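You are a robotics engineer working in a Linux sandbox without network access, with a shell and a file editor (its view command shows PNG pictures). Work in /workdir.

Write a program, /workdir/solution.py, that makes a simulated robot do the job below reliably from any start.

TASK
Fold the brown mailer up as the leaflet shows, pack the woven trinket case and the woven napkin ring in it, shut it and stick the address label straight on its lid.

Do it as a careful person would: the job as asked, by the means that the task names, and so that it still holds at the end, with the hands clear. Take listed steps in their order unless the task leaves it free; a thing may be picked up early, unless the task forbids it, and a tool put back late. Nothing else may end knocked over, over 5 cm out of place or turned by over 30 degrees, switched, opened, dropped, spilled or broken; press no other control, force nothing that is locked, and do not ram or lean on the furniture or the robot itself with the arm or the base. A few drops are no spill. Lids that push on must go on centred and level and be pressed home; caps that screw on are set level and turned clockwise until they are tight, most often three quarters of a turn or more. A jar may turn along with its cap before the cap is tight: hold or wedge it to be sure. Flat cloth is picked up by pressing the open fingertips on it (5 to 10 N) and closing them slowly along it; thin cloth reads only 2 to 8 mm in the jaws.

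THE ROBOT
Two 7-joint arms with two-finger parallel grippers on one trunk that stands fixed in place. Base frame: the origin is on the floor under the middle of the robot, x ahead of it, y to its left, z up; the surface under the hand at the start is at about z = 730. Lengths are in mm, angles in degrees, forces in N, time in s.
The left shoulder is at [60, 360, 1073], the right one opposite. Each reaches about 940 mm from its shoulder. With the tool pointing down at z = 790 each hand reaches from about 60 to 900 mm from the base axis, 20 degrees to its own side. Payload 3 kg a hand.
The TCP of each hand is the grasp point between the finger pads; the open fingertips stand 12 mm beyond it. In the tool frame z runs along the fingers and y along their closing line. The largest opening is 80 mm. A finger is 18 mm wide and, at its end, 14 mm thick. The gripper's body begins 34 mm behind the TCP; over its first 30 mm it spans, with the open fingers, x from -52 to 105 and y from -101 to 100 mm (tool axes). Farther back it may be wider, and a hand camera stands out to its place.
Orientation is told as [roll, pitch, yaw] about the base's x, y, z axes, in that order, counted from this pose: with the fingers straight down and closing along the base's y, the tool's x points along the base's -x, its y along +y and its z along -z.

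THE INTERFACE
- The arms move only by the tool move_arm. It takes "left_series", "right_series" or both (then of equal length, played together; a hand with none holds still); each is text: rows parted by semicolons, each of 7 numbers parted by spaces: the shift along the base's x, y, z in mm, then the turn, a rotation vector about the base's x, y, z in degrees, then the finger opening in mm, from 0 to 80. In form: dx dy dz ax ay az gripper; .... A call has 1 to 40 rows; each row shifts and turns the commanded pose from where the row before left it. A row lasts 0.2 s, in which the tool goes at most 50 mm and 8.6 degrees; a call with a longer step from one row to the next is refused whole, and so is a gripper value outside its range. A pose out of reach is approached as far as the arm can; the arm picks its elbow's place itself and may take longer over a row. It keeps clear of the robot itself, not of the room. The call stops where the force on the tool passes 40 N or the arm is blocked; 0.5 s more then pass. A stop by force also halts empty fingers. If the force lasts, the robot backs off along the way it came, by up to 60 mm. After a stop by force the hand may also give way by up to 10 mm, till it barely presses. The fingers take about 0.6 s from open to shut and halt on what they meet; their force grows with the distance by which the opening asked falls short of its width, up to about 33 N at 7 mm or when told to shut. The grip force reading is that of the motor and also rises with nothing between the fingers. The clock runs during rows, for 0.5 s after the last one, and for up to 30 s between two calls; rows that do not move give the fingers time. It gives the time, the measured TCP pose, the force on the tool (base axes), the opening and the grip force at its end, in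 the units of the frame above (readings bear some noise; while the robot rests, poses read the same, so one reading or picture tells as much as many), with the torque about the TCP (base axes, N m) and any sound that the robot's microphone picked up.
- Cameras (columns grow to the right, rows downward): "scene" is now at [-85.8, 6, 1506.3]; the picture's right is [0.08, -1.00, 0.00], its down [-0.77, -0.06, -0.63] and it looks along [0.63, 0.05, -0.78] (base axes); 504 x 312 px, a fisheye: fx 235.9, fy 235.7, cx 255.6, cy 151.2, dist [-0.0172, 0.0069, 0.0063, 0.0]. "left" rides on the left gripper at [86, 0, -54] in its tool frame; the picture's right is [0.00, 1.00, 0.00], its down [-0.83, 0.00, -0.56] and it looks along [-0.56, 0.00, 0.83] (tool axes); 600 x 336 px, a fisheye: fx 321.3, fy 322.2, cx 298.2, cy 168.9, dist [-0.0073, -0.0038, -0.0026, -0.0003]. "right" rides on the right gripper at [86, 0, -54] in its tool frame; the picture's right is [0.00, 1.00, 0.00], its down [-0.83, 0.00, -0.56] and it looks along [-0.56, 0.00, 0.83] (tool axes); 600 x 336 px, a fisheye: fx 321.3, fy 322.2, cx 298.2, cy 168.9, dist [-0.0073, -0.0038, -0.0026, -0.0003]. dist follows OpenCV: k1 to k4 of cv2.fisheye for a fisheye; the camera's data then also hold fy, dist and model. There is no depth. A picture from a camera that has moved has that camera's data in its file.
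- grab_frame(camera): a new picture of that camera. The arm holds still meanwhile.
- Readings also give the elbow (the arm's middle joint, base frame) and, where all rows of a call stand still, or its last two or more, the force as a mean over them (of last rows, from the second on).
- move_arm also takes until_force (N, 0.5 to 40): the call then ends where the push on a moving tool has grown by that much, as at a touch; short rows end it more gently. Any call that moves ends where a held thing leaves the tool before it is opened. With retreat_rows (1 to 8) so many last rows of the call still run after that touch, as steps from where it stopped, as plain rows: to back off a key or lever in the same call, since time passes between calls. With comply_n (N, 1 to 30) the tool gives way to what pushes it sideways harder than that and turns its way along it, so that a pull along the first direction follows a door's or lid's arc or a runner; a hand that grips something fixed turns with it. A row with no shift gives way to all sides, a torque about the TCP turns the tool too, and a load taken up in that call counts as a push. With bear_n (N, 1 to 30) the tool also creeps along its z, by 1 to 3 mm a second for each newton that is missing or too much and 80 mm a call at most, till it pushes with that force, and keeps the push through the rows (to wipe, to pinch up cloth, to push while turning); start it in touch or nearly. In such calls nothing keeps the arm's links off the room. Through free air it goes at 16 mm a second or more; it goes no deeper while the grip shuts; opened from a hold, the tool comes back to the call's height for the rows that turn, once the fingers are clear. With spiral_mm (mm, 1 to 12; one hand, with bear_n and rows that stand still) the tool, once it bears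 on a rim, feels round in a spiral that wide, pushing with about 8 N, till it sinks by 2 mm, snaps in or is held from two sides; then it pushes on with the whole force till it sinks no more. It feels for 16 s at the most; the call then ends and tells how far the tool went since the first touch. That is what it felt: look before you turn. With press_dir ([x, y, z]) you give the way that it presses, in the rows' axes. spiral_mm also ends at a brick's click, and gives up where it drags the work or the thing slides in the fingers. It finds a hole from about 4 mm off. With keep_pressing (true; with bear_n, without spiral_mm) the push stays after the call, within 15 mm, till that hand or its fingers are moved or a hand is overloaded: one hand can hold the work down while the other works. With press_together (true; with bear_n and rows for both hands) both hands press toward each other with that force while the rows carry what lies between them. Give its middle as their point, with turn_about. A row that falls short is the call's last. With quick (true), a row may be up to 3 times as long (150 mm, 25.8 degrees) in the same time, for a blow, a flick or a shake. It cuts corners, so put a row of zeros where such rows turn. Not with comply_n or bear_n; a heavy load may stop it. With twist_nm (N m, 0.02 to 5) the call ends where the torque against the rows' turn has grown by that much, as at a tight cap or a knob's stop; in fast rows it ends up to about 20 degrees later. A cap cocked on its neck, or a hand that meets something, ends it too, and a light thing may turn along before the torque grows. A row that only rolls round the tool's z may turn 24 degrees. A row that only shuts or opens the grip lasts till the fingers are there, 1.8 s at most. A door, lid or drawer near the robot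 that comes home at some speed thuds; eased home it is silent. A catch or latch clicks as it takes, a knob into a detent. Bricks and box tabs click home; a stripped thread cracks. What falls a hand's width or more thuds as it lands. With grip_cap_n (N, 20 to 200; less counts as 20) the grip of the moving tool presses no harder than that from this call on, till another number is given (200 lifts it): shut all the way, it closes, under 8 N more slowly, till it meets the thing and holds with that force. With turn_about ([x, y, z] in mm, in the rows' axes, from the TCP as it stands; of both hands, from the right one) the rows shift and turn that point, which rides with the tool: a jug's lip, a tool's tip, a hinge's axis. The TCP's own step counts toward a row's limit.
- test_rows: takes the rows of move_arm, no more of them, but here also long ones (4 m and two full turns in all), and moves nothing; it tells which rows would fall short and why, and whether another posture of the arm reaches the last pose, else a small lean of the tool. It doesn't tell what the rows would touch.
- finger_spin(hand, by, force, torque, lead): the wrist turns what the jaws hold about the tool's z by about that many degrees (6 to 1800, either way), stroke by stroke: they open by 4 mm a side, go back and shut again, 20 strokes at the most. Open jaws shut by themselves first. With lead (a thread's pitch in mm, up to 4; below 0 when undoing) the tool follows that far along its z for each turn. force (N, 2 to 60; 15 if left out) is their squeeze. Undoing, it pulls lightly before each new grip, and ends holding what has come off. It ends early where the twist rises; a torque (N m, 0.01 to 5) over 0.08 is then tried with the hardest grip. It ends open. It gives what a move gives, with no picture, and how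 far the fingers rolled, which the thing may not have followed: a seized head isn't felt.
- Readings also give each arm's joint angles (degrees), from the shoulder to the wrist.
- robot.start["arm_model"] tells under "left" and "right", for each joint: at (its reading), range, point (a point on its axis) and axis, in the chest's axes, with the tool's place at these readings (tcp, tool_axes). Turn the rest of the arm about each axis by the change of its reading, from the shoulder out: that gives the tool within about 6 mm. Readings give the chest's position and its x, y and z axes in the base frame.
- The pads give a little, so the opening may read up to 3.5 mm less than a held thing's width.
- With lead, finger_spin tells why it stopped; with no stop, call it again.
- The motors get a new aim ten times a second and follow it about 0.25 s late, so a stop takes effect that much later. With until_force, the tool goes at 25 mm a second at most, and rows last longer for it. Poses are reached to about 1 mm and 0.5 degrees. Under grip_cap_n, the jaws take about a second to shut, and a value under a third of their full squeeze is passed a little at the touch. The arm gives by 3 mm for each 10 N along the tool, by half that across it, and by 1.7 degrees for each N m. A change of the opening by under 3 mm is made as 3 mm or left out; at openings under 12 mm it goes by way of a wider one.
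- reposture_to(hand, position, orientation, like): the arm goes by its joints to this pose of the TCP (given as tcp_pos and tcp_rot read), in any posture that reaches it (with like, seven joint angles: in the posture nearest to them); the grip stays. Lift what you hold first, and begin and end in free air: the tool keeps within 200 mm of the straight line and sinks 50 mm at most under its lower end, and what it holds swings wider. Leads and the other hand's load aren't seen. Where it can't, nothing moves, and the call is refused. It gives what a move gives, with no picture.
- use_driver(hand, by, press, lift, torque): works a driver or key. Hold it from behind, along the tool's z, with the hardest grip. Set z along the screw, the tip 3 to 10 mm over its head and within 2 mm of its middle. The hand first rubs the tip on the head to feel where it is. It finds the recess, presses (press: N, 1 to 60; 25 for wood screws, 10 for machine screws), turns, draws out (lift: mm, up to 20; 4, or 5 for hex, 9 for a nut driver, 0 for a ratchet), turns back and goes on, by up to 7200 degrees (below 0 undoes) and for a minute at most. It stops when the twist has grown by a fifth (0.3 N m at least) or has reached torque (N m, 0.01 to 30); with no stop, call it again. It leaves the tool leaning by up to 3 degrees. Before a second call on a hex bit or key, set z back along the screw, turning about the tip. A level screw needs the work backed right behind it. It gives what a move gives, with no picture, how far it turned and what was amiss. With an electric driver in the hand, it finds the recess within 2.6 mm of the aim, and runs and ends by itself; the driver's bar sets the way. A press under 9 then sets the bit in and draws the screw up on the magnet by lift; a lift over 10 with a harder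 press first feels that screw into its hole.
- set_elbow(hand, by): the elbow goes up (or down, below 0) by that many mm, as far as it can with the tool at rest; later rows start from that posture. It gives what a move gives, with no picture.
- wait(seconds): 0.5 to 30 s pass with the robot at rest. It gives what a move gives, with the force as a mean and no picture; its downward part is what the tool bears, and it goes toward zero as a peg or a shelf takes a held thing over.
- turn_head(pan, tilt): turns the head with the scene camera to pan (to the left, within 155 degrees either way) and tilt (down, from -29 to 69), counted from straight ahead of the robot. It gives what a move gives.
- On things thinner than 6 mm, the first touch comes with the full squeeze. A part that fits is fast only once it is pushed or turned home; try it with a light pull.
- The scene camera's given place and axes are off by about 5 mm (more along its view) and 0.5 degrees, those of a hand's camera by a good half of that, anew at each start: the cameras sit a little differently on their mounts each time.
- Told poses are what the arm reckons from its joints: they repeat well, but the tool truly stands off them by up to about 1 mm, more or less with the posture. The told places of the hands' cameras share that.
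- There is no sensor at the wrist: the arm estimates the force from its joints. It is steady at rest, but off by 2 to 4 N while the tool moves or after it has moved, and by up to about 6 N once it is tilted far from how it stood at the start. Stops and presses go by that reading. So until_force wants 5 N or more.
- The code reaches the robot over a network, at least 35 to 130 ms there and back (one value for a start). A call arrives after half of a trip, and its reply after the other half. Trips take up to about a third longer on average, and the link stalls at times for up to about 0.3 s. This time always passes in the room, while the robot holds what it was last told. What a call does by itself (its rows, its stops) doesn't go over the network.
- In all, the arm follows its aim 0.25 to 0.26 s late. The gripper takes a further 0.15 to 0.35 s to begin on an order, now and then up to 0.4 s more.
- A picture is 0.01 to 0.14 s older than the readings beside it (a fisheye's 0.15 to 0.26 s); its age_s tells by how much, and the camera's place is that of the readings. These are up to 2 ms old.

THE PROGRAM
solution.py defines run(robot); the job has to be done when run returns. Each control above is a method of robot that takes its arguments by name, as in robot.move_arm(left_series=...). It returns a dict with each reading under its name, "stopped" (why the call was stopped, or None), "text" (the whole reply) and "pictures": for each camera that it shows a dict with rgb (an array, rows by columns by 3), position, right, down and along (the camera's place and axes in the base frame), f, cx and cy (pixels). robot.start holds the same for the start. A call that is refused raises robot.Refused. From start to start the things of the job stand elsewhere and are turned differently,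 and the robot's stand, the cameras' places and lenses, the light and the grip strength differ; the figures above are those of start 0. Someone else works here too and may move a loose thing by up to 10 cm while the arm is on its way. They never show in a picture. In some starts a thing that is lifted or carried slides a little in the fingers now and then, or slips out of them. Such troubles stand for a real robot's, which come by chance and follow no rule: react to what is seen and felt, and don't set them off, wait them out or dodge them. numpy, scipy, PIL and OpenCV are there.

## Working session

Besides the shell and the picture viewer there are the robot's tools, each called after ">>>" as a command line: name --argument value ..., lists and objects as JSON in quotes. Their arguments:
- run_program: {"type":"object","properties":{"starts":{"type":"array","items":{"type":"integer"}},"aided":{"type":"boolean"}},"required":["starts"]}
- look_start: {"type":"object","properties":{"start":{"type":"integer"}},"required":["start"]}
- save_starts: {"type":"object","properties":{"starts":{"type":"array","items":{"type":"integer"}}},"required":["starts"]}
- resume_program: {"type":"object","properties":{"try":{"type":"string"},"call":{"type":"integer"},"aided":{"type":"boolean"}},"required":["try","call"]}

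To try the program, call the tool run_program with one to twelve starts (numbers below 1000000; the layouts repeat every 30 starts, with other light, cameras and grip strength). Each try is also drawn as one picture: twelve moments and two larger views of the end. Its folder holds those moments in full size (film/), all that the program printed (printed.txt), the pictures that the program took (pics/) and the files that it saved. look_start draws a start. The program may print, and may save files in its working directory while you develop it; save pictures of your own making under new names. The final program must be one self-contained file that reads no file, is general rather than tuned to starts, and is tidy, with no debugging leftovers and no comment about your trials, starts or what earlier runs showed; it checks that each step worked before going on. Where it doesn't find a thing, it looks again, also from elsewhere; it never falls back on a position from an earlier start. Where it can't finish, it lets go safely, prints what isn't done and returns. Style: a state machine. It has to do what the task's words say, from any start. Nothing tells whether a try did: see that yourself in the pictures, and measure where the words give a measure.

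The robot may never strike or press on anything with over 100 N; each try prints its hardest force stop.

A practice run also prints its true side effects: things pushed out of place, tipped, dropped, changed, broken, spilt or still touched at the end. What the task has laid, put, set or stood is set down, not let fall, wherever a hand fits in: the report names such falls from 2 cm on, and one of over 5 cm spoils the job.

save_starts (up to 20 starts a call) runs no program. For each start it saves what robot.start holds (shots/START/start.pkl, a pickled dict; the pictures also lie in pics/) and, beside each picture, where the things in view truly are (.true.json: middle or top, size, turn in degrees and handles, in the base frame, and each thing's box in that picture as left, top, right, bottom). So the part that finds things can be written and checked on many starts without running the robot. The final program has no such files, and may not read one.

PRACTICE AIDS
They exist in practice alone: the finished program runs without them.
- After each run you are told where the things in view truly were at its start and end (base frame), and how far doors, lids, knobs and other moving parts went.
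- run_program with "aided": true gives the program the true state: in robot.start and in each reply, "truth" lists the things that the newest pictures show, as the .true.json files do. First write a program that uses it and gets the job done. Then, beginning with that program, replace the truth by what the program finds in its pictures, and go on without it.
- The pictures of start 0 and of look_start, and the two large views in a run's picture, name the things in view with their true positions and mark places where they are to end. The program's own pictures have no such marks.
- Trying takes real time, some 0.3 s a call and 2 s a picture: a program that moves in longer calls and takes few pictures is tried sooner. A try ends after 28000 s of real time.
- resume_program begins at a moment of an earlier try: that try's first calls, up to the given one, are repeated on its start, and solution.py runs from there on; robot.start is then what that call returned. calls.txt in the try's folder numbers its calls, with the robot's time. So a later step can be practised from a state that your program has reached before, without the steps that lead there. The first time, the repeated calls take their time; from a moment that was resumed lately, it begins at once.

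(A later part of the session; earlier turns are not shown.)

```bash
cd /workdir; cat runs/061_start4/log.txt
```

```text
== 425 165 worker 1
start ([56, 17, -22, 156, 97, 12, -151], [179, 238, 1352]) ([36, -3, -3, 148, 26, 30, -79], [116, -325, 1393]) t8
     [('backear', '19:other arm:12.0'), ('flap', '21:other arm:8.0')]
  lean18 []
holder-30 ([94, 30, -56, 157, 100, 29, -146], [116, 160, 1325]) ([36, -3, -3, 148, 26, 30, -79], [116, -325, 1393]) t13
     [('backear', '18:other arm:6.0'), ('flap', '22:other arm:5.0'), ('take', '3:other arm:58.0')] [-0.02105657  0.12171005  0.29783057]
worker-30 ([94, 30, -56, 157, 100, 29, -146], [116, 160, 1325]) ([-52, -24, 85, 144, 57, 45, -100], [49, -213, 1364]) t16
     [('backear', '18:other arm:6.0'), ('flap', '22:other arm:5.0'), ('take', '3:other arm:58.0')]
holder-70 ([106, 43, -66, 158, 103, 43, -142], [64, 109, 1282]) ([-52, -24, 85, 144, 57, 45, -100], [49, -213, 1365]) t18
     [('backear', '19:other arm:35.0'), ('flap', '24:other arm:15.0'), ('take', '2:other arm:7.0')]
rest ([110, 39, -125, 148, 36, 62, -130], [67, 184, 1348]) ([-59, -32, 46, 149, 27, 58, -123], [51, -228, 1371]) t22
== 425 165 worker -1
start ([15, -13, -30, 154, 12, 42, -114], [70, 400, 1397]) ([44, 31, 9, 132, -9, 7, -30], [218, -187, 1300]) t33
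     [('frontear', '1:joint 4 a:29.0')]
  lean18 [('frontear', '1:joint 4 a:29.0')]
holder-30 ([15, -13, -30, 154, 12, 42, -114], [70, 400, 1397]) ([13, 40, 35, 126, -60, 19, 7], [297, -255, 1272]) t38
     [('frontear', '1:joint 4 a:29.0')] [ 0.26471032 -0.01683362  0.38733185]
worker-30 ([50, -27, -69, 154, -16, 42, -93], [43, 500, 1368]) ([13, 40, 35, 126, -60, 19, 7], [297, -255, 1272]) t41
     [('frontear', '1:joint 4 a:29.0')]
holder-70 ([50, -27, -69, 154, -16, 42, -93], [43, 500, 1368]) ([-1, 50, 50, 124, -76, 31, 14], [337, -303, 1236]) t43
     [('frontear', '1:joint 4 a:29.0')]
rest ([36, -32, -47, 149, -27, 58, -80], [-1, 480, 1371]) ([-113, 70, 113, 144, -60, 86, -55], [20, -652, 1213]) t48
== 490 -60 worker 1
start ([33, 28, 10, 138, 8, 4, -57], [238, 229, 1314]) ([23, -3, -22, 146, 22, 39, -106], [126, -365, 1393]) t59
     []
  lean18 []
holder-30 ([-2, 37, 35, 133, -61, 15, -5], [306, 322, 1285]) ([23, -3, -22, 146, 22, 39, -106], [126, -365, 1393]) t66
     [] [-0.7226265   0.84678473 -0.60067628]
worker-30 ([-2, 37, 35, 133, -61, 15, -6], [306, 322, 1285]) ([82, -23, -84, 146, -13, 37, -80], [126, -486, 1367]) t68
     []
holder-70 ([-19, 49, 52, 131, -79, 28, 3], [337, 389, 1244]) ([82, -23, -84, 146, -13, 37, -81], [126, -485, 1367]) t70
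     []
rest ([-115, 66, 113, 145, -58, 82, -57], [14, 641, 1233]) ([44, -38, -54, 148, -34, 61, -75], [-4, -515, 1354]) t75
== 490 -60 worker -1
start ([26, 0, -9, 144, 25, 35, -94], [136, 337, 1390]) ([24, 23, 13, 148, 43, 1, -98], [232, -264, 1334]) t86
     [('backear', '19:other arm:12.0'), ('frontear', '11:other arm:11.0')]
  lean18 [('backear', '20:other arm:16.0')]
holder-30 ([26, 0, -9, 143, 25, 35, -94], [137, 337, 1390]) ([86, 33, -45, 142, 86, 26, -125], [134, -144, 1306]) t91
     [('backear', '18:other arm:17.0'), ('frontear', '10:other arm:11.0'), ('straighten', '6:other arm:4.0')] [-0.17883384 -0.07840321  0.0977933 ]
worker-30 ([104, -23, -90, 144, -16, 33, -64], [169, 460, 1364]) ([86, 33, -45, 142, 86, 26, -125], [134, -144, 1306]) t95
     [('backear', '17:other arm:3.0'), ('straighten', '6:other arm:7.0')]
holder-70 ([104, -23, -90, 144, -15, 33, -64], [170, 460, 1364]) ([102, 46, -60, 142, 94, 41, -125], [78, -95, 1263]) t97
     [('backear', '17:other arm:3.0'), ('straighten', '7:other arm:24.0')]
rest ([51, -43, -59, 148, -41, 65, -70], [-4, 549, 1332]) ([115, 36, -129, 149, 32, 60, -127], [57, -204, 1360]) t101
== 490 60 worker 1
start ([22, 22, 14, 148, 41, 1, -96], [233, 268, 1334]) ([29, 0, -13, 143, 25, 35, -94], [137, -337, 1390]) t111
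     [('backear', '19:other arm:10.0'), ('frontear', '11:other arm:10.0')]
  lean18 [('backear', '20:other arm:17.0')]
holder-30 ([87, 34, -46, 142, 86, 28, -124], [130, 140, 1304]) ([29, 0, -13, 143, 25, 35, -94], [137, -337, 1390]) t116
     [('backear', '18:other arm:17.0')] [ 0.49577004  0.03989019 -0.41614885]
worker-30 ([87, 34, -46, 142, 85, 27, -124], [131, 141, 1304]) ([104, -23, -90, 144, -15, 33, -65], [169, -459, 1364]) t119
     [('backear', '17:other arm:2.0')]
holder-70 ([100, 44, -59, 142, 92, 39, -124], [85, 100, 1269]) ([104, -23, -90, 144, -15, 33, -65], [169, -459, 1365]) t121
     [('backear', '17:other arm:2.0')]
rest ([117, 34, -130, 148, 30, 59, -125], [56, 214, 1365]) ([50, -43, -59, 147, -40, 65, -70], [-3, -546, 1334]) t125
== 490 60 worker -1
start ([21, -3, -20, 145, 22, 39, -106], [127, 364, 1393]) ([34, 28, 9, 138, 10, 4, -59], [236, -226, 1314]) t136
     []
  lean18 []
holder-30 ([21, -3, -20, 145, 22, 39, -106], [127, 364, 1393]) ([0, 36, 33, 133, -58, 13, -8], [301, -315, 1289]) t141
     [] [-0.03685676  0.34372153  0.39144016]
worker-30 ([83, -23, -84, 146, -13, 38, -81], [127, 484, 1368]) ([0, 36, 33, 133, -58, 13, -8], [301, -315, 1288]) t144
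     []
holder-70 ([83, -23, -84, 146, -13, 38, -81], [127, 484, 1368]) ([-17, 46, 50, 131, -76, 26, 2], [333, -378, 1252]) t146
     []
rest ([44, -38, -54, 148, -34, 61, -75], [-3, 515, 1353]) ([-115, 65, 114, 145, -57, 82, -58], [12, -639, 1237]) t150
== 490 230 worker 1
start ([27, 18, -9, 152, 75, 12, -146], [224, 292, 1347]) ([33, 10, 1, 131, 23, 33, -74], [172, -285, 1371]) t161
     [('flap', '22:other arm:20.0'), ('take', '3:other arm:58.0')]
  lean18 []
holder-30 ([73, 31, -53, 150, 90, 32, -151], [183, 182, 1317]) ([33, 10, 1, 131, 23, 33, -74], [171, -285, 1371]) t165
     [('flap', '21:other arm:11.0')] [ 0.30145659 -0.28228313 -0.09846957]
worker-30 ([73, 31, -53, 150, 90, 32, -151], [183, 182, 1317]) ([101, 26, -69, 128, 55, 47, -94], [104, -181, 1343]) t168
     [('flap', '20:other arm:11.0')]
holder-70 ([86, 44, -64, 151, 95, 45, -150], [152, 121, 1275]) ([101, 26, -69, 128, 55, 47, -94], [105, -181, 1343]) t170
     [('flap', '21:other arm:9.0'), ('take', '2:other arm:20.0')]
rest ([106, 44, -121, 147, 41, 65, -134], [77, 160, 1331]) ([122, 31, -135, 149, 26, 57, -122], [48, -232, 1373]) t174
== 490 230 worker -1
start ([12, 2, -32, 139, 21, 47, -126], [148, 386, 1386]) ([44, 41, 9, 112, -8, 18, -32], [243, -164, 1260]) t189
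     []
  lean18 []
holder-30 ([12, 2, -32, 139, 21, 47, -126], [148, 386, 1386]) ([21, 47, 31, 109, -46, 25, -7], [307, -221, 1236]) t194
     [] [ 0.70001351 -0.17858698 -0.49847099]
worker-30 ([64, 25, -86, 136, 47, 59, -144], [195, 272, 1357]) ([21, 47, 31, 109, -46, 25, -7], [307, -221, 1235]) t197
     []
holder-70 ([64, 25, -86, 136, 47, 59, -144], [195, 272, 1357]) ([6, 58, 49, 107, -68, 36, 3], [349, -268, 1195]) t199
     []
rest ([101, 50, -118, 147, 46, 69, -138], [90, 134, 1307]) ([-114, 66, 113, 145, -57, 83, -57], [15, -642, 1232]) t205
```

```bash
cd /workdir; ls; ls fin dev; wc -l fin/*.py; cat fin/p1.py
```

```text
dev
fin
pics
runs
shots
solution.py
start0
summ.py
dev:
L
X.pkl
cam.py
e1.py
e10.py
e11.py
e12.py
e13.py
e14.py
e15.py
e16.py
e17.py
e18.py
e19.py
e2.py
e20.py
e21.py
e22.py
e23.py
e24.py
e25.py
e26.py
e27.py
e28.py
e29.py
e3.py
e30.py
e31.py
e32.py
e33.py
e34.py
e35.py
e36.py
e37.py
e38.py
e39.py
e4.py
e40.py
e41.py
e42.py
e43.py
e44.py
e45.py
e46.py
e47.py
e48.py
e49.py
e5.py
e50.py
e51.py
e52.py
e53.py
e6.py
e7.py
e8.py
e9.py
fit2.py
fitarm.py
ikt.py
kin.py
lab.txt
lib0.py
lib1.py
mont.py
o1
o2
r1.py
sB.py
sC.py
sD.py
sE.py
sim.py
t1.py
t2.py
t3.py
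t4.py
t5.py
t6.py
t7.py
v1.py
v2.py

fin:
p1.py
p2.py
p3.py
p4.py
p5.py
probe1.py
probe2.py
scene.pkl
t_col.py
t_lab.py
t_lay.py
t_plan.py
t_scene.py
  175 fin/p1.py
  259 fin/p2.py
  208 fin/p3.py
  269 fin/p4.py
  153 fin/p5.py
   31 fin/probe1.py
   30 fin/probe2.py
   26 fin/t_col.py
    8 fin/t_lab.py
   35 fin/t_lay.py
   24 fin/t_plan.py
   29 fin/t_scene.py
 1247 total
"""Fold the mailer, pack the trinket case and the napkin ring, shut it and label it.

Places are mostly told in the mailer's own frame: the origin lies on the table under the
middle of its floor, u runs to its right, v toward its lid and w upward. Units are mm,
degrees and N. A side is +1 for the mailer's right and -1 for its left.
"""
import itertools
import math
import re
from collections import namedtuple

import cv2
import numpy as np
from scipy import ndimage
from scipy.spatial.transform import Rotation

LEFT, RIGHT = "left", "right"
HAND = {-1: LEFT, 1: RIGHT}
TABLE = 730.0
SQUARE = -90.0          # yaw of a frame whose v points straight away from the robot
U, V, W = np.eye(3)


class Trouble(Exception):
    """A step did not work out."""


# ---------------------------------------------------------------- geometry

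def vec(*values):
    return np.array(values, float)


def sin(degrees):
    return math.sin(math.radians(degrees))


def cos(degrees):
    return math.cos(math.radians(degrees))


def wrap(degrees):
    return (degrees + 180) % 360 - 180


def rot(axis, degrees):
    axis = np.asarray(axis, float)
    return Rotation.from_rotvec(axis / np.linalg.norm(axis) * degrees, degrees=True).as_matrix()


def grid(*axes):
    return np.array(list(itertools.product(*axes)), float)


class Frame:
    """A place and a turn on the table top."""

    def __init__(self, x, y, yaw):
        self.x, self.y, self.yaw = float(x), float(y), wrap(float(yaw))
        self.origin = vec(x, y, TABLE)
        self.axes = np.array([[cos(yaw), -sin(yaw), 0], [sin(yaw), cos(yaw), 0], [0, 0, 1]])

    def to_base(self, points):
        return np.asarray(points, float) @ self.axes.T + self.origin

    def to_local(self, points):
        return (np.asarray(points, float) - self.origin) @ self.axes

    def moved(self, du=0.0, dv=0.0, turn=0.0):
        return Frame(*self.to_base((du, dv, 0))[:2], self.yaw + turn)

    def offset(self, other):
        """The other frame's shift (u, v) and turn as seen from this one."""
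        return vec(*self.to_local(other.origin)[:2], wrap(other.yaw - self.yaw))

    def near(self, other, distance, turn):
        offset = self.offset(other)
        return np.hypot(*offset[:2]) <= distance and abs(offset[2]) <= turn


ROOM = Frame(0, 0, SQUARE)


# ---------------------------------------------------------------- shapes

def rectangle(u0, u1, v0, v1):
    return [(u0, v0), (u1, v0), (u1, v1), (u0, v1)]


def along_outline(corners, spacing):
    """Points along a closed outline, and the outline's direction at each."""
    corners = np.asarray(corners, float)
    points, directions = [], []
    for a, b in zip(corners, np.roll(corners, -1, 0)):
        length = np.linalg.norm(b - a)
        count = max(1, round(length / spacing))
        points += [a + (b - a) * (i + 0.5) / count for i in range(count)]
        directions += [(b - a) / length] * count
    return np.array(points), np.array(directions)


class Shape:
    """Flat faces that make up a thing; only the edges of the firm ones are measured."""

    def __init__(self, firm, loose=()):
        self.faces = []
        for face in [*firm, *loose]:
            face = np.asarray(face, float)
            steps = np.linspace(0, 1, 4, endpoint=False)[None, :, None]
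            rim = face[:, None] + (np.roll(face, -1, 0) - face)[:, None] * steps
            self.faces.append(rim.reshape(-1, 3))
        outlines = [along_outline(face, 5) for face in firm]
        self.points, self.directions = (np.vstack(part) for part in zip(*outlines))


def card(outline, place=lambda points: points):
    """The two faces of a panel of card, from its outline in the flat blank."""
    return [place(np.array([(u, v, w) for u, v in outline], float)) for w in (0, CARD)]


def hinged(point, axis, degrees):
    return lambda points: (points - point) @ rot(axis, degrees).T + point


def block(u, v, w0, w1):
    bottom, top = ([(*corner, w) for corner in rectangle(-u, u, -v, v)] for w in (w0, w1))
    return [bottom, top] + [[bottom[i - 1], bottom[i], top[i], top[i - 1]] for i in range(4)]


def both_sides(outline):
    return [[(side * u, v) for u, v in outline] for side in (1, -1)]


CARD = 2.8
WALL = 57.0
FRONT_HINGE, BACK_HINGE = vec(0, -51.5, 1.4), vec(0, 51.5, 1.4)
FRONT_EDGE = -108.5
SIDE_HINGE = 93.3
LID_V, LID_W, LID_DEPTH = 53.5, 58.4, 99.7
NOOK = vec(137.5, 53, 0)    # the inner corner between an ear and a side flap
EAR = [(90, 54), (137.5, 54), (137.5, 92), (112, 106.5), (90, 107)]
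FLAP = [(93.3, -53), (150.3, -53), (150.3, -49), (212.7, -46), (212.7, 46), (150.3, 49),
        (150.3, 53), (93.3, 53)]
WING = [(82, 110), (100, 120), (110, 128), (120, 140), (129, 154), (129, 184), (82, 201)]
TUCK = [(-77, 208.2), (77, 208.2), (77, 238), (71, 252), (57, 258), (-57, 258), (-71, 252),
        (-77, 238)]
FLOOR = [rectangle(-93.3, 93.3, -51.5, 51.5)]
LID = [rectangle(-82, 82, 108.5, 208.2), TUCK, *both_sides(WING)]
BACK = [rectangle(-90, 90, 51.5, 108.5), *both_sides(EAR)]
FRONT = [[(u, -v) for u, v in outline] for outline in BACK]


def cards(outlines, place=lambda points: points):
    return [face for outline in outlines for face in card(outline, place)]


BLANK = Shape(cards(FLOOR + both_sides(FLAP) + FRONT + BACK + LID))
UPRIGHT_LID = cards(LID, hinged(BACK_HINGE, U, 90))
RAISED = {side: Shape(cards([flap]), block(90, 53, 0, 59) + UPRIGHT_LID)
          for side, flap in zip((1, -1), both_sides(FLAP))}
TRAY = Shape(block(94.7, 52.9, 0, 59), UPRIGHT_LID)
PARCEL = Shape(block(94.7, 52.9, 0, 59))

LABEL_W = 75.0              # the label's height on its feeder
LABEL, STUCK_LABEL = (Shape([[(u, v, w) for u, v in rectangle(-30, 30, -40, 40)]])
                      for w in (LABEL_W, 59))
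FEEDER = vec(-60, -40, -1), vec(60, 102, 77)    # its corners in the label's frame

# The case is taken across, the ring by its wall: grip is the TCP's distance from the middle,
# opening and held tell the jaws' width before and in the grip, spot is u in the mailer.
Thing = namedtuple("Thing", "name colour radius height grip opening held spot")
CASE = Thing("trinket case", "red", 28.0, 22.0, 0, 72, (48, 60), -26)
RING = Thing("napkin ring", "green", 25.5, 21.0, 22, 19, (2, 11), 42)
THINGS = (CASE, RING)
```

```bash
cd /workdir; cat fin/p2.py
```

```text
# ---------------------------------------------------------------- seeing

class Shot:
    """A fisheye picture. Its colours are told relative to those of the table top."""

    def __init__(self, camera, picture, mount=None):
        self.camera = camera
        self.mount = np.zeros(6) if mount is None else mount
        self.position = vec(*picture["position"])
        self.axes = np.column_stack([picture["right"], picture["down"], picture["along"]])
        self.focal = vec(picture["f"], picture.get("fy", picture["f"]))
        self.centre = vec(picture["cx"], picture["cy"])
        self.distortion = [*picture.get("dist", (0, 0, 0, 0))][::-1] + [1]
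        rgb = np.asarray(picture["rgb"], np.float32)
        self.rgb = rgb / self._table_colour(rgb)

    def _table_colour(self, rgb):
        spots = grid(range(300, 800, 8), range(-480, 480, 8), [TABLE])
        colours = sample(rgb, self.project(spots))
        colours = colours[colours[:, 2] > 0]
        if len(colours) < 50:
            colours = rgb.reshape(-1, 3)
        bright = np.median(colours[colours[:, 2] >= np.percentile(colours[:, 2], 80)], 0)
        r, g, b = (colours / bright).T
        return np.median(colours[(abs(r - b) < 0.1 * (r + b)) & (g > 0.55)], 0).astype(np.float32)

    def project(self, points, mount=None):
        """Pixels of points in the base frame; mount corrects the camera's told pose."""
        mount = self.mount if mount is None else mount
        local = (np.asarray(points, float) - self.position) @ self.axes - mount[:3]
        local = local @ Rotation.from_rotvec(mount[3:], degrees=True).as_matrix()
        radius = np.hypot(local[..., 0], local[..., 1]) + 1e-9
        angle = np.minimum(np.arctan2(radius, local[..., 2]), 1.4)
        scale = angle * np.polyval(self.distortion, angle ** 2) / radius
        return self.centre + self.focal * local[..., :2] * scale[..., None]

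    def in_view(self, pixels, margin=0):
        size = vec(*self.rgb.shape[1::-1]) - 1
        return ((pixels >= margin) & (pixels <= size - margin)).all(-1)

    def top_view(self, xs, ys, height):
        """The picture laid out on a level plane (rows along x), and that plane's points."""
        x, y = np.meshgrid(xs, ys, indexing="ij")
        points = np.dstack([x, y, np.full(x.shape, TABLE + height)])
        return sample(self.rgb, self.project(points), outside=1.0), points

    def silhouette(self, shape, frame, zoom=1):
        rows, columns = self.rgb.shape[:2]
        mask = np.zeros((rows * zoom, columns * zoom), np.uint8)
        for face in shape.faces:
            outline = self.project(frame.to_base(face)) * zoom
            cv2.fillPoly(mask, [np.round(outline * 16).astype(np.int32)], 1, shift=4)
        return mask


def sample(image, pixels, outside=0.0):
    """Values of an image between its pixels."""
    at = np.moveaxis(pixels[..., ::-1], -1, 0)
    if image.ndim == 2:
        return ndimage.map_coordinates(image, at, order=1, cval=outside, output=np.float32)
    return np.stack([sample(image[..., i], pixels, outside) for i in range(3)], -1)


def contrast(a, b):
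    return (a - b) / (a + b + 0.02)


def colour_mask(rgb, colour):
    r, g, b = np.moveaxis(cv2.GaussianBlur(rgb, (0, 0), 0.8), -1, 0)
    red = contrast(r, g) > 0.25
    if colour == "red":
        return red & (r > 0.2)
    if colour == "brown":
        return (contrast(r, b) > 0.11) & (r > 0.2) & (contrast(r, g) > 0.03) & ~red
    return (g < 0.68) & (contrast(2 * g, r + b) > 0.02) & (contrast(r, g) < 0.02)


def brownness(rgb):
    return rgb[..., 0] - rgb[..., 2]


def brightness(rgb):
    return rgb.mean(-1) / 2


def blobs(mask, closing=0):
    """The filled patches of a mask, the largest first."""
    mask = mask.astype(np.uint8)
    if closing:
        disc = cv2.getStructuringElement(cv2.MORPH_ELLIPSE, (2 * closing + 1,) * 2)
        mask = cv2.morphologyEx(mask, cv2.MORPH_CLOSE, disc)
    outlines = cv2.findContours(mask, cv2.RETR_EXTERNAL, cv2.CHAIN_APPROX_NONE)[0]
    for outline in sorted(outlines, key=cv2.contourArea, reverse=True)[:12]:
        yield cv2.drawContours(np.zeros_like(mask), [outline], -1, 1, -1) > 0


def search(shot, shape, guesses):
    """The rough frame of a brown shape: the best that any of the guesses slides into."""
    brown = colour_mask(shot.rgb, "brown")
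    distance = np.minimum(ndimage.distance_transform_edt(~brown), shot.focal[0] / 8)
    points = np.vstack(shape.faces)
    points = points[::max(1, len(points) // 150)]

    def cost(frames):
        pixels = shot.project([frame.to_base(points) for frame in frames])
        seen = shot.in_view(pixels)
        return ((sample(distance, pixels) * seen).sum(1) + 2 * (~seen).sum(1)) / len(points)

    def slide(frame, steps):
        for step in steps:
            for _ in range(8):
                moves = grid(*[(0, -step, step)] * 2, (0, -step / 3, step / 3))
                frames = [frame.moved(*move) for move in moves]
                best = int(np.argmin(cost(frames)))
                frame = frames[best]
                if best == 0:
                    break
        return frame

    frames = [slide(guess, (30, 12)) for guess in guesses]
    frames = [slide(frames[i], (6, 3)) for i in np.argsort(cost(frames))[:3]]
    return frames[int(np.argmin(cost(frames)))]


def read_edges(shot, shape, frame, reach, channel):
    """Where a shape's silhouette truly runs in a picture, within reach (pixels) of the guess."""
    base = frame.to_base(shape.points)
    pixels = shot.project(base)
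    tangents = shot.project(base + shape.directions @ frame.axes.T) - pixels
    normals = tangents[:, ::-1] * (1, -1) / (np.linalg.norm(tangents, axis=1)[:, None] + 1e-9)
    cover = shot.silhouette(shape, frame, zoom=4)
    ahead, behind = (sample(cover, 4 * (pixels + d * normals)) > 0 for d in (0.7, -0.7))
    normals[ahead] *= -1
    keep = (ahead != behind) & shot.in_view(pixels, reach + 3)
    keep &= sample(cover, 4 * (pixels + 4 * normals)) == 0
    pixels, normals = pixels[keep], normals[keep]
    offsets = np.arange(-reach - 3, reach + 3.1, 0.25)
    profiles = sample(channel(shot.rgb), pixels[:, None] + normals[:, None] * offsets[:, None])
    drops = -ndimage.gaussian_filter1d(profiles, 4, order=1, mode="nearest")[:, 12:-12] * 4
    found = offsets[12:-12][drops.argmax(1)]
    sharp = (drops.max(1) > 0.025) & (abs(found) < reach)
    return shape.points[keep], normals, pixels + normals * found[:, None], sharp


def fit(shots, shape, guess, slack=(15, 15, 6), channel=brownness, calibrate=False):
    """Fit a shape's frame to its edges. Gives the frame and the share of edges that agree.

    slack tells how far the guess may be off. With calibrate the mounts of the cameras are
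    fitted too and left in the shots.
    """
    cameras = sorted({shot.camera for shot in shots}) if calibrate else []
    spread = vec(*slack, *(2.5, 2.5, 3, 0.3, 0.3, 0.3) * len(cameras))
    state = np.zeros(len(spread))

    def mount(shot, x):
        return x[3 + 6 * cameras.index(shot.camera):][:6] if calibrate else shot.mount

    def misses(x):
        frame = guess.moved(*x[:3])
        return np.concatenate([
            ((shot.project(frame.to_base(points), mount(shot, x)) - found) * normals).sum(1)
            for shot, (points, normals, found, _) in zip(shots, readings)])

    for reach in (14, 8, 4, 3):
        readings = [read_edges(shot, shape, guess.moved(*state[:3]), reach, channel)
                    for shot in shots]
        sharp = np.concatenate([reading[3] for reading in readings])
        if sharp.sum() < 12:
            return guess, 0.0
        for _ in range(4):
            miss = misses(state)
            slopes = np.array([(misses(state + d) - miss) / 0.01
                               for d in np.eye(len(state)) * 0.01])
            weighted = slopes * sharp / (1 + (miss / (reach / 4)) ** 2) / 2
            state = state - np.linalg.solve(weighted @ slopes.T + np.diag(spread ** -2),
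                                            weighted @ miss + state / spread ** 2)
        for shot in shots:
            shot.mount = mount(shot, state)
    return guess.moved(*state[:3]), float((sharp & (abs(misses(state)) < 1.5)).mean())


def front_edge(shot, xs, ys, hidden):
    """x of the table's front edge: the farthest clear step down to the darker floor, or None.

    hidden masks the part of the picture that shows the mailer.
    """
    view, points = shot.top_view(xs, ys, 0)
    slopes = ndimage.gaussian_filter1d(view[..., 2], 1.5, axis=0, order=1, mode="nearest")
    hidden = sample(hidden.astype(np.uint8), shot.project(points), outside=1) > 0
    slopes[ndimage.binary_dilation(hidden, iterations=4)] = np.nan
    slope = np.array([np.nanmedian(row) if np.isfinite(row).sum() > 15 else 0 for row in slopes])
    peaks = (slope == ndimage.maximum_filter1d(slope, 7)) & (slope > max(0.012, slope.max() / 2))
    return float(xs[peaks].max()) if peaks.any() else None


def left_end(shot, edge):
    """y of the table's left end, which shows as a faint straight step."""
    ys = np.arange(400, 780, 4.0)
    view, _ = shot.top_view(np.arange(edge + 120, edge + 430, 4.0), ys, 0)
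    slopes = ndimage.gaussian_filter1d(view.mean(-1), 1.5, order=1, mode="nearest")
    return float(ys[abs(np.median(slopes, 0)).argmax()])


def find_thing(shot, thing, xs, ys, base=0.0):
    """(x, y) of a round thing of its colour and size within the given ranges, or None."""
    view, points = shot.top_view(xs, ys, base + thing.height / 2)
    cell = xs[1] - xs[0]
    for blob in blobs(colour_mask(view, thing.colour), closing=round(5 / cell)):
        hull = cv2.convexHull(points[blob][:, :2].astype(np.float32))
        width, length = sorted(cv2.minAreaRect(hull)[1])
        if 1.3 < width / thing.radius < 2.7 and length / thing.radius < 3.8:
            moments = cv2.moments(hull)
            return vec(moments["m10"], moments["m01"]) / moments["m00"]
    return None


def find_label(shot, xs, ys):
    """The label's frame (v from its free end into the feeder): white with dark on three sides."""
    view, points = shot.top_view(xs, ys, LABEL_W)
    light = np.clip((view[..., 1] - 0.55) / 0.3, 0, 1).astype(np.float32)
    reach = np.arange(-120, 121, xs[1] - xs[0])
    offsets = grid(reach, reach, [0])
    best, found = 0.72, None
    for yaw in range(0, 360, 6):
        u, v, _ = (offsets @ Frame(0, 0, yaw).axes).T
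        label = (abs(u) < 30) & (abs(v) < 40)
        rim = (abs(u) < 56) & (v > -14) & (v < 66) & ~label
        top = (abs(u) < 56) & (v >= 66) & (v < 98)
        kernel = label / label.sum() - 0.7 * rim / rim.sum() - 0.3 * top / top.sum()
        scores = cv2.filter2D(light, -1, kernel.reshape(len(reach), -1).astype(np.float32))
        at = np.unravel_index(scores.argmax(), scores.shape)
        if scores[at] > best:
            best, found = scores[at], Frame(*points[at][:2], yaw)
    return found


def brown_share(shot, points, shape, frame):
    """How many of the points look brown, of those that the shape does not account for."""
    pixels = shot.project(frame.to_base(points))
    cover = ndimage.binary_dilation(shot.silhouette(shape, frame), iterations=3)
    pixels = pixels[sample(cover.astype(np.uint8), pixels, outside=1) == 0]
    if len(pixels) == 0:
        return 0.0
    return float((sample(colour_mask(shot.rgb, "brown").astype(np.uint8), pixels) > 0.5).mean())


def find_leaflet(shot, edge, mailer):
    """(x of its foot, y of its middle), from the brown drawings on it; None if unseen."""
    view, points = shot.top_view(np.arange(edge + 330, edge + 560, 4.0),
                                 np.arange(-500, 500, 4.0), 0)
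    on_mailer = ndimage.binary_dilation(shot.silhouette(BLANK, mailer), iterations=5)
    on_mailer = sample(on_mailer.astype(np.uint8), shot.project(points)) > 0
    drawn = colour_mask(view, "brown") & ~on_mailer
    drawn = points[ndimage.binary_opening(drawn, iterations=2)]
    if len(drawn) < 100:
        return None
    return np.percentile(drawn[:, 0], 2) - 35, np.percentile(drawn[:, 1], (2, 98)).mean()
```

```bash
cd /workdir; cat fin/p3.py
```

```text
# ---------------------------------------------------------------- moving

TIP = 12.3                  # the fingertips lie this far beyond the TCP
TOOL_DOWN = np.diag([-1.0, 1.0, -1.0])
HIGH = 240.0                # the TCP passes over everything at this height

Pose = namedtuple("Pose", "at axes gap", defaults=(None, None, None))   # None keeps what was
Leg = namedtuple("Leg", "poses step turn", defaults=(45, 8))            # mm and degrees a row
STILL = Pose()


def upright(camera=0, lean=0, toward=0):
    """Tool axes with the fingers down; camera and toward (of the lean) are angles from u."""
    x = vec(cos(camera), sin(camera), 0)
    return rot((-sin(toward), cos(toward), 0), lean) @ np.column_stack([x, np.cross(x, W), -W])


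def pose(point, axes, gap=None, part=(0, 0, TIP)):
    """The pose that brings a part of the hand (in tool axes) to a point."""
    return Pose(vec(*point) - axes @ vec(*part), axes, gap)


def shifted(start, *shift):
    return start._replace(at=start.at + shift)


def sided(side, right):
    """A pose of the right hand as it is, or its mirror image for the left hand."""
    flip = vec(side, 1, 1)
    return Pose(None if right.at is None else right.at * flip,
                None if right.axes is None else right.axes * flip[:, None] * (1, side, 1),
                right.gap)


def placed(frame, local):
    """A pose within a frame, told in the base frame."""
    return Pose(None if local.at is None else frame.to_base(local.at),
                None if local.axes is None else frame.axes @ local.axes, local.gap)


def gaps_early(poses):
    """The fingers follow late, so each pose asks for the next one's opening."""
    return [this._replace(gap=after.gap) for this, after in zip(poses, poses[1:] + poses[-1:])]


def dwell(seconds):
    return Leg([STILL] * round(seconds / 0.2))


def turn_between(axes, other):
    return Rotation.from_matrix(other @ axes.T).as_rotvec(degrees=True)


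def in_rows(start, leg):
    """The poses of a leg, filled in so that no step from one to the next is too long."""
    rows = []
    for goal in leg.poses:
        goal = Pose(*(old if new is None else new for old, new in zip(start, goal)))
        shift, turn = goal.at - start.at, turn_between(start.axes, goal.axes)
        steps = max(np.linalg.norm(shift) / leg.step, np.linalg.norm(turn) / leg.turn)
        count = max(1, math.ceil(steps - 1e-6))
        for share in np.arange(1, count + 1) / count:
            turned = Rotation.from_rotvec(turn * share, degrees=True).as_matrix()
            rows.append(Pose(start.at + shift * share, turned @ start.axes, goal.gap))
        start = goal
    return rows


def as_text(start, rows):
    steps = [(*(row.at - before.at), *turn_between(before.axes, row.axes), row.gap)
             for before, row in zip([start] + rows, rows)]
    return "; ".join(" ".join(f"{value:.3f}" for value in step) for step in steps)


class Arms:
    """Moves the hands through poses that are told in self.frame."""

    def __init__(self, robot):
        self.robot = robot
        self.readings = dict(robot.start)
        self.frame = ROOM
        self.clicks = 0
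        self.rest_joints = {}
        self.aim = {side: Pose(gap=80) for side in HAND}
        self.resync(*HAND)

    def call(self, control, **arguments):
        try:
            reply = getattr(self.robot, control)(**arguments)
        except self.robot.Refused as refusal:
            raise Trouble(f"{control} was refused: {refusal}") from refusal
        self.readings.update(reply)
        self.clicks += len(re.findall("heard:.*click", reply["text"]))
        return reply

    def reading(self, side, name):
        return np.array(self.readings[f"{HAND[side]}_{name}"], float)

    def gap(self, side):
        return float(self.reading(side, "finger_gap"))

    def measured(self, side):
        turn = Rotation.from_euler("xyz", self.reading(side, "tcp_rot"), degrees=True)
        return Pose(self.reading(side, "tcp_pos"), turn.as_matrix() @ TOOL_DOWN, self.gap(side))

    def resync(self, *sides):
        """Take the measured poses for the commanded ones."""
        for side in sides:
            self.aim[side] = self.measured(side)._replace(gap=self.aim[side].gap)

    def aimed(self, side):
        at, axes, gap = self.aim[side]
        return Pose(self.frame.to_local(at), self.frame.axes.T @ axes, gap)

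    def point(self, side, part=(0, 0, TIP)):
        """Where a part of the hand is measured to be."""
        at, axes, _ = self.measured(side)
        return self.frame.to_local(at + axes @ part)

    def _rows(self, side, leg):
        poses = [placed(self.frame, local) for local in leg.poses]
        return in_rows(self.aim[side], leg._replace(poses=poses))

    def move(self, legs, **options):
        """Play a leg for each side given, together. Tells whether a touch ended it."""
        paths = {side: self._rows(side, leg) for side, leg in legs.items()}
        while any(paths.values()):
            count = min(40, max(map(len, paths.values())))
            series = {}
            for side, path in paths.items():
                path += [(path or [self.aim[side]])[-1]] * (count - len(path))
                series[f"{HAND[side]}_series"] = as_text(self.aim[side], path[:count])
                self.aim[side] = path[count - 1]
            reply = self.call("move_arm", **series, **options)
            stopped = reply["stopped"] or ""
            missed = re.search(r"out of reach.*short by ([\d.]+) mm and ([\d.]+)", reply["text"])
            if stopped or missed:
                self.resync(*paths)
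            if "as was asked" in stopped:
                return True
            if "left the tool" in stopped:
                count = int(re.search(r"stopped in row (\d+)", reply["text"]).group(1)) - 1
            elif stopped or (missed and max(map(float, missed.groups())) > 4):
                raise Trouble(stopped or missed.group(0))
            paths = {side: in_rows(self.aim[side], Leg(path[count:], 49, 8.5))
                     for side, path in paths.items()}
        return False

    def go(self, side, *poses, step=45, **options):
        return self.move({side: Leg(poses, step)}, **options)

    def shift(self, side, *shift, step=45):
        self.go(side, shifted(self.aimed(side), *shift), step=step)

    def play(self, side, legs, **options):
        """Play the legs of a motion that is written for the right hand."""
        for leg in legs:
            poses = [sided(side, right) for right in leg.poses]
            self.move({side: leg._replace(poses=poses)}, **options)

    def bear(self, side, force, seconds, **options):
        """Press along the fingers. Leave the press by let_up."""
        self.move({side: dwell(seconds)}, bear_n=force, **options)
        self.resync(side)

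    def let_up(self, side, *shift):
        self.shift(side, *shift, step=8)
        self.resync(side)

    def reaches(self, side, poses):
        rows = self._rows(side, Leg(poses, 3000, 60))
        reply = self.call("test_rows", **{f"{HAND[side]}_series": as_text(self.aim[side], rows)})
        return "fall short" not in reply["text"]

    def route(self, side, goal, height=HIGH):
        """Poses up to a height, across and down. The wrist turns by way of its middle."""
        start = self.aimed(side)
        height = max(height, goal.at[2])
        first = vec(*start.at[:2], max(height, start.at[2]))
        last = vec(*goal.at[:2], height)
        middle = self.frame.axes.T @ ROOM.axes @ sided(side, Pose(axes=upright())).axes
        turns = [turn_between(middle, axes) for axes in (start.axes, goal.axes)]
        across = [Pose(first + (last - first) * share,
                       Rotation.from_rotvec(turns[0] + (turns[1] - turns[0]) * share,
                                            degrees=True).as_matrix() @ middle, goal.gap)
                  for share in (0.5, 1)]
        return [Pose(first), *across, goal]

    def travel(self, goals, height=HIGH):
        self.move({side: Leg(self.route(side, goal, height)) for side, goal in goals.items()})

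    def rest(self, *sides):
        """Take hands out of the way, with the arms in their usual posture."""
        frame, self.frame = self.frame, ROOM
        try:
            self.travel({side: sided(side, Pose(vec(440, 450, 290), upright(), 80))
                         for side in sides})
        finally:
            self.frame = frame
        for side in sides:
            joints = self.reading(side, "joint angles")
            usual = self.rest_joints.setdefault(side, joints)
            if abs(joints - usual).max() > 40:
                self.call("reposture_to", hand=HAND[side], like=usual.tolist(),
                          position=self.reading(side, "tcp_pos").tolist(),
                          orientation=self.reading(side, "tcp_rot").tolist())
                self.resync(side)
```

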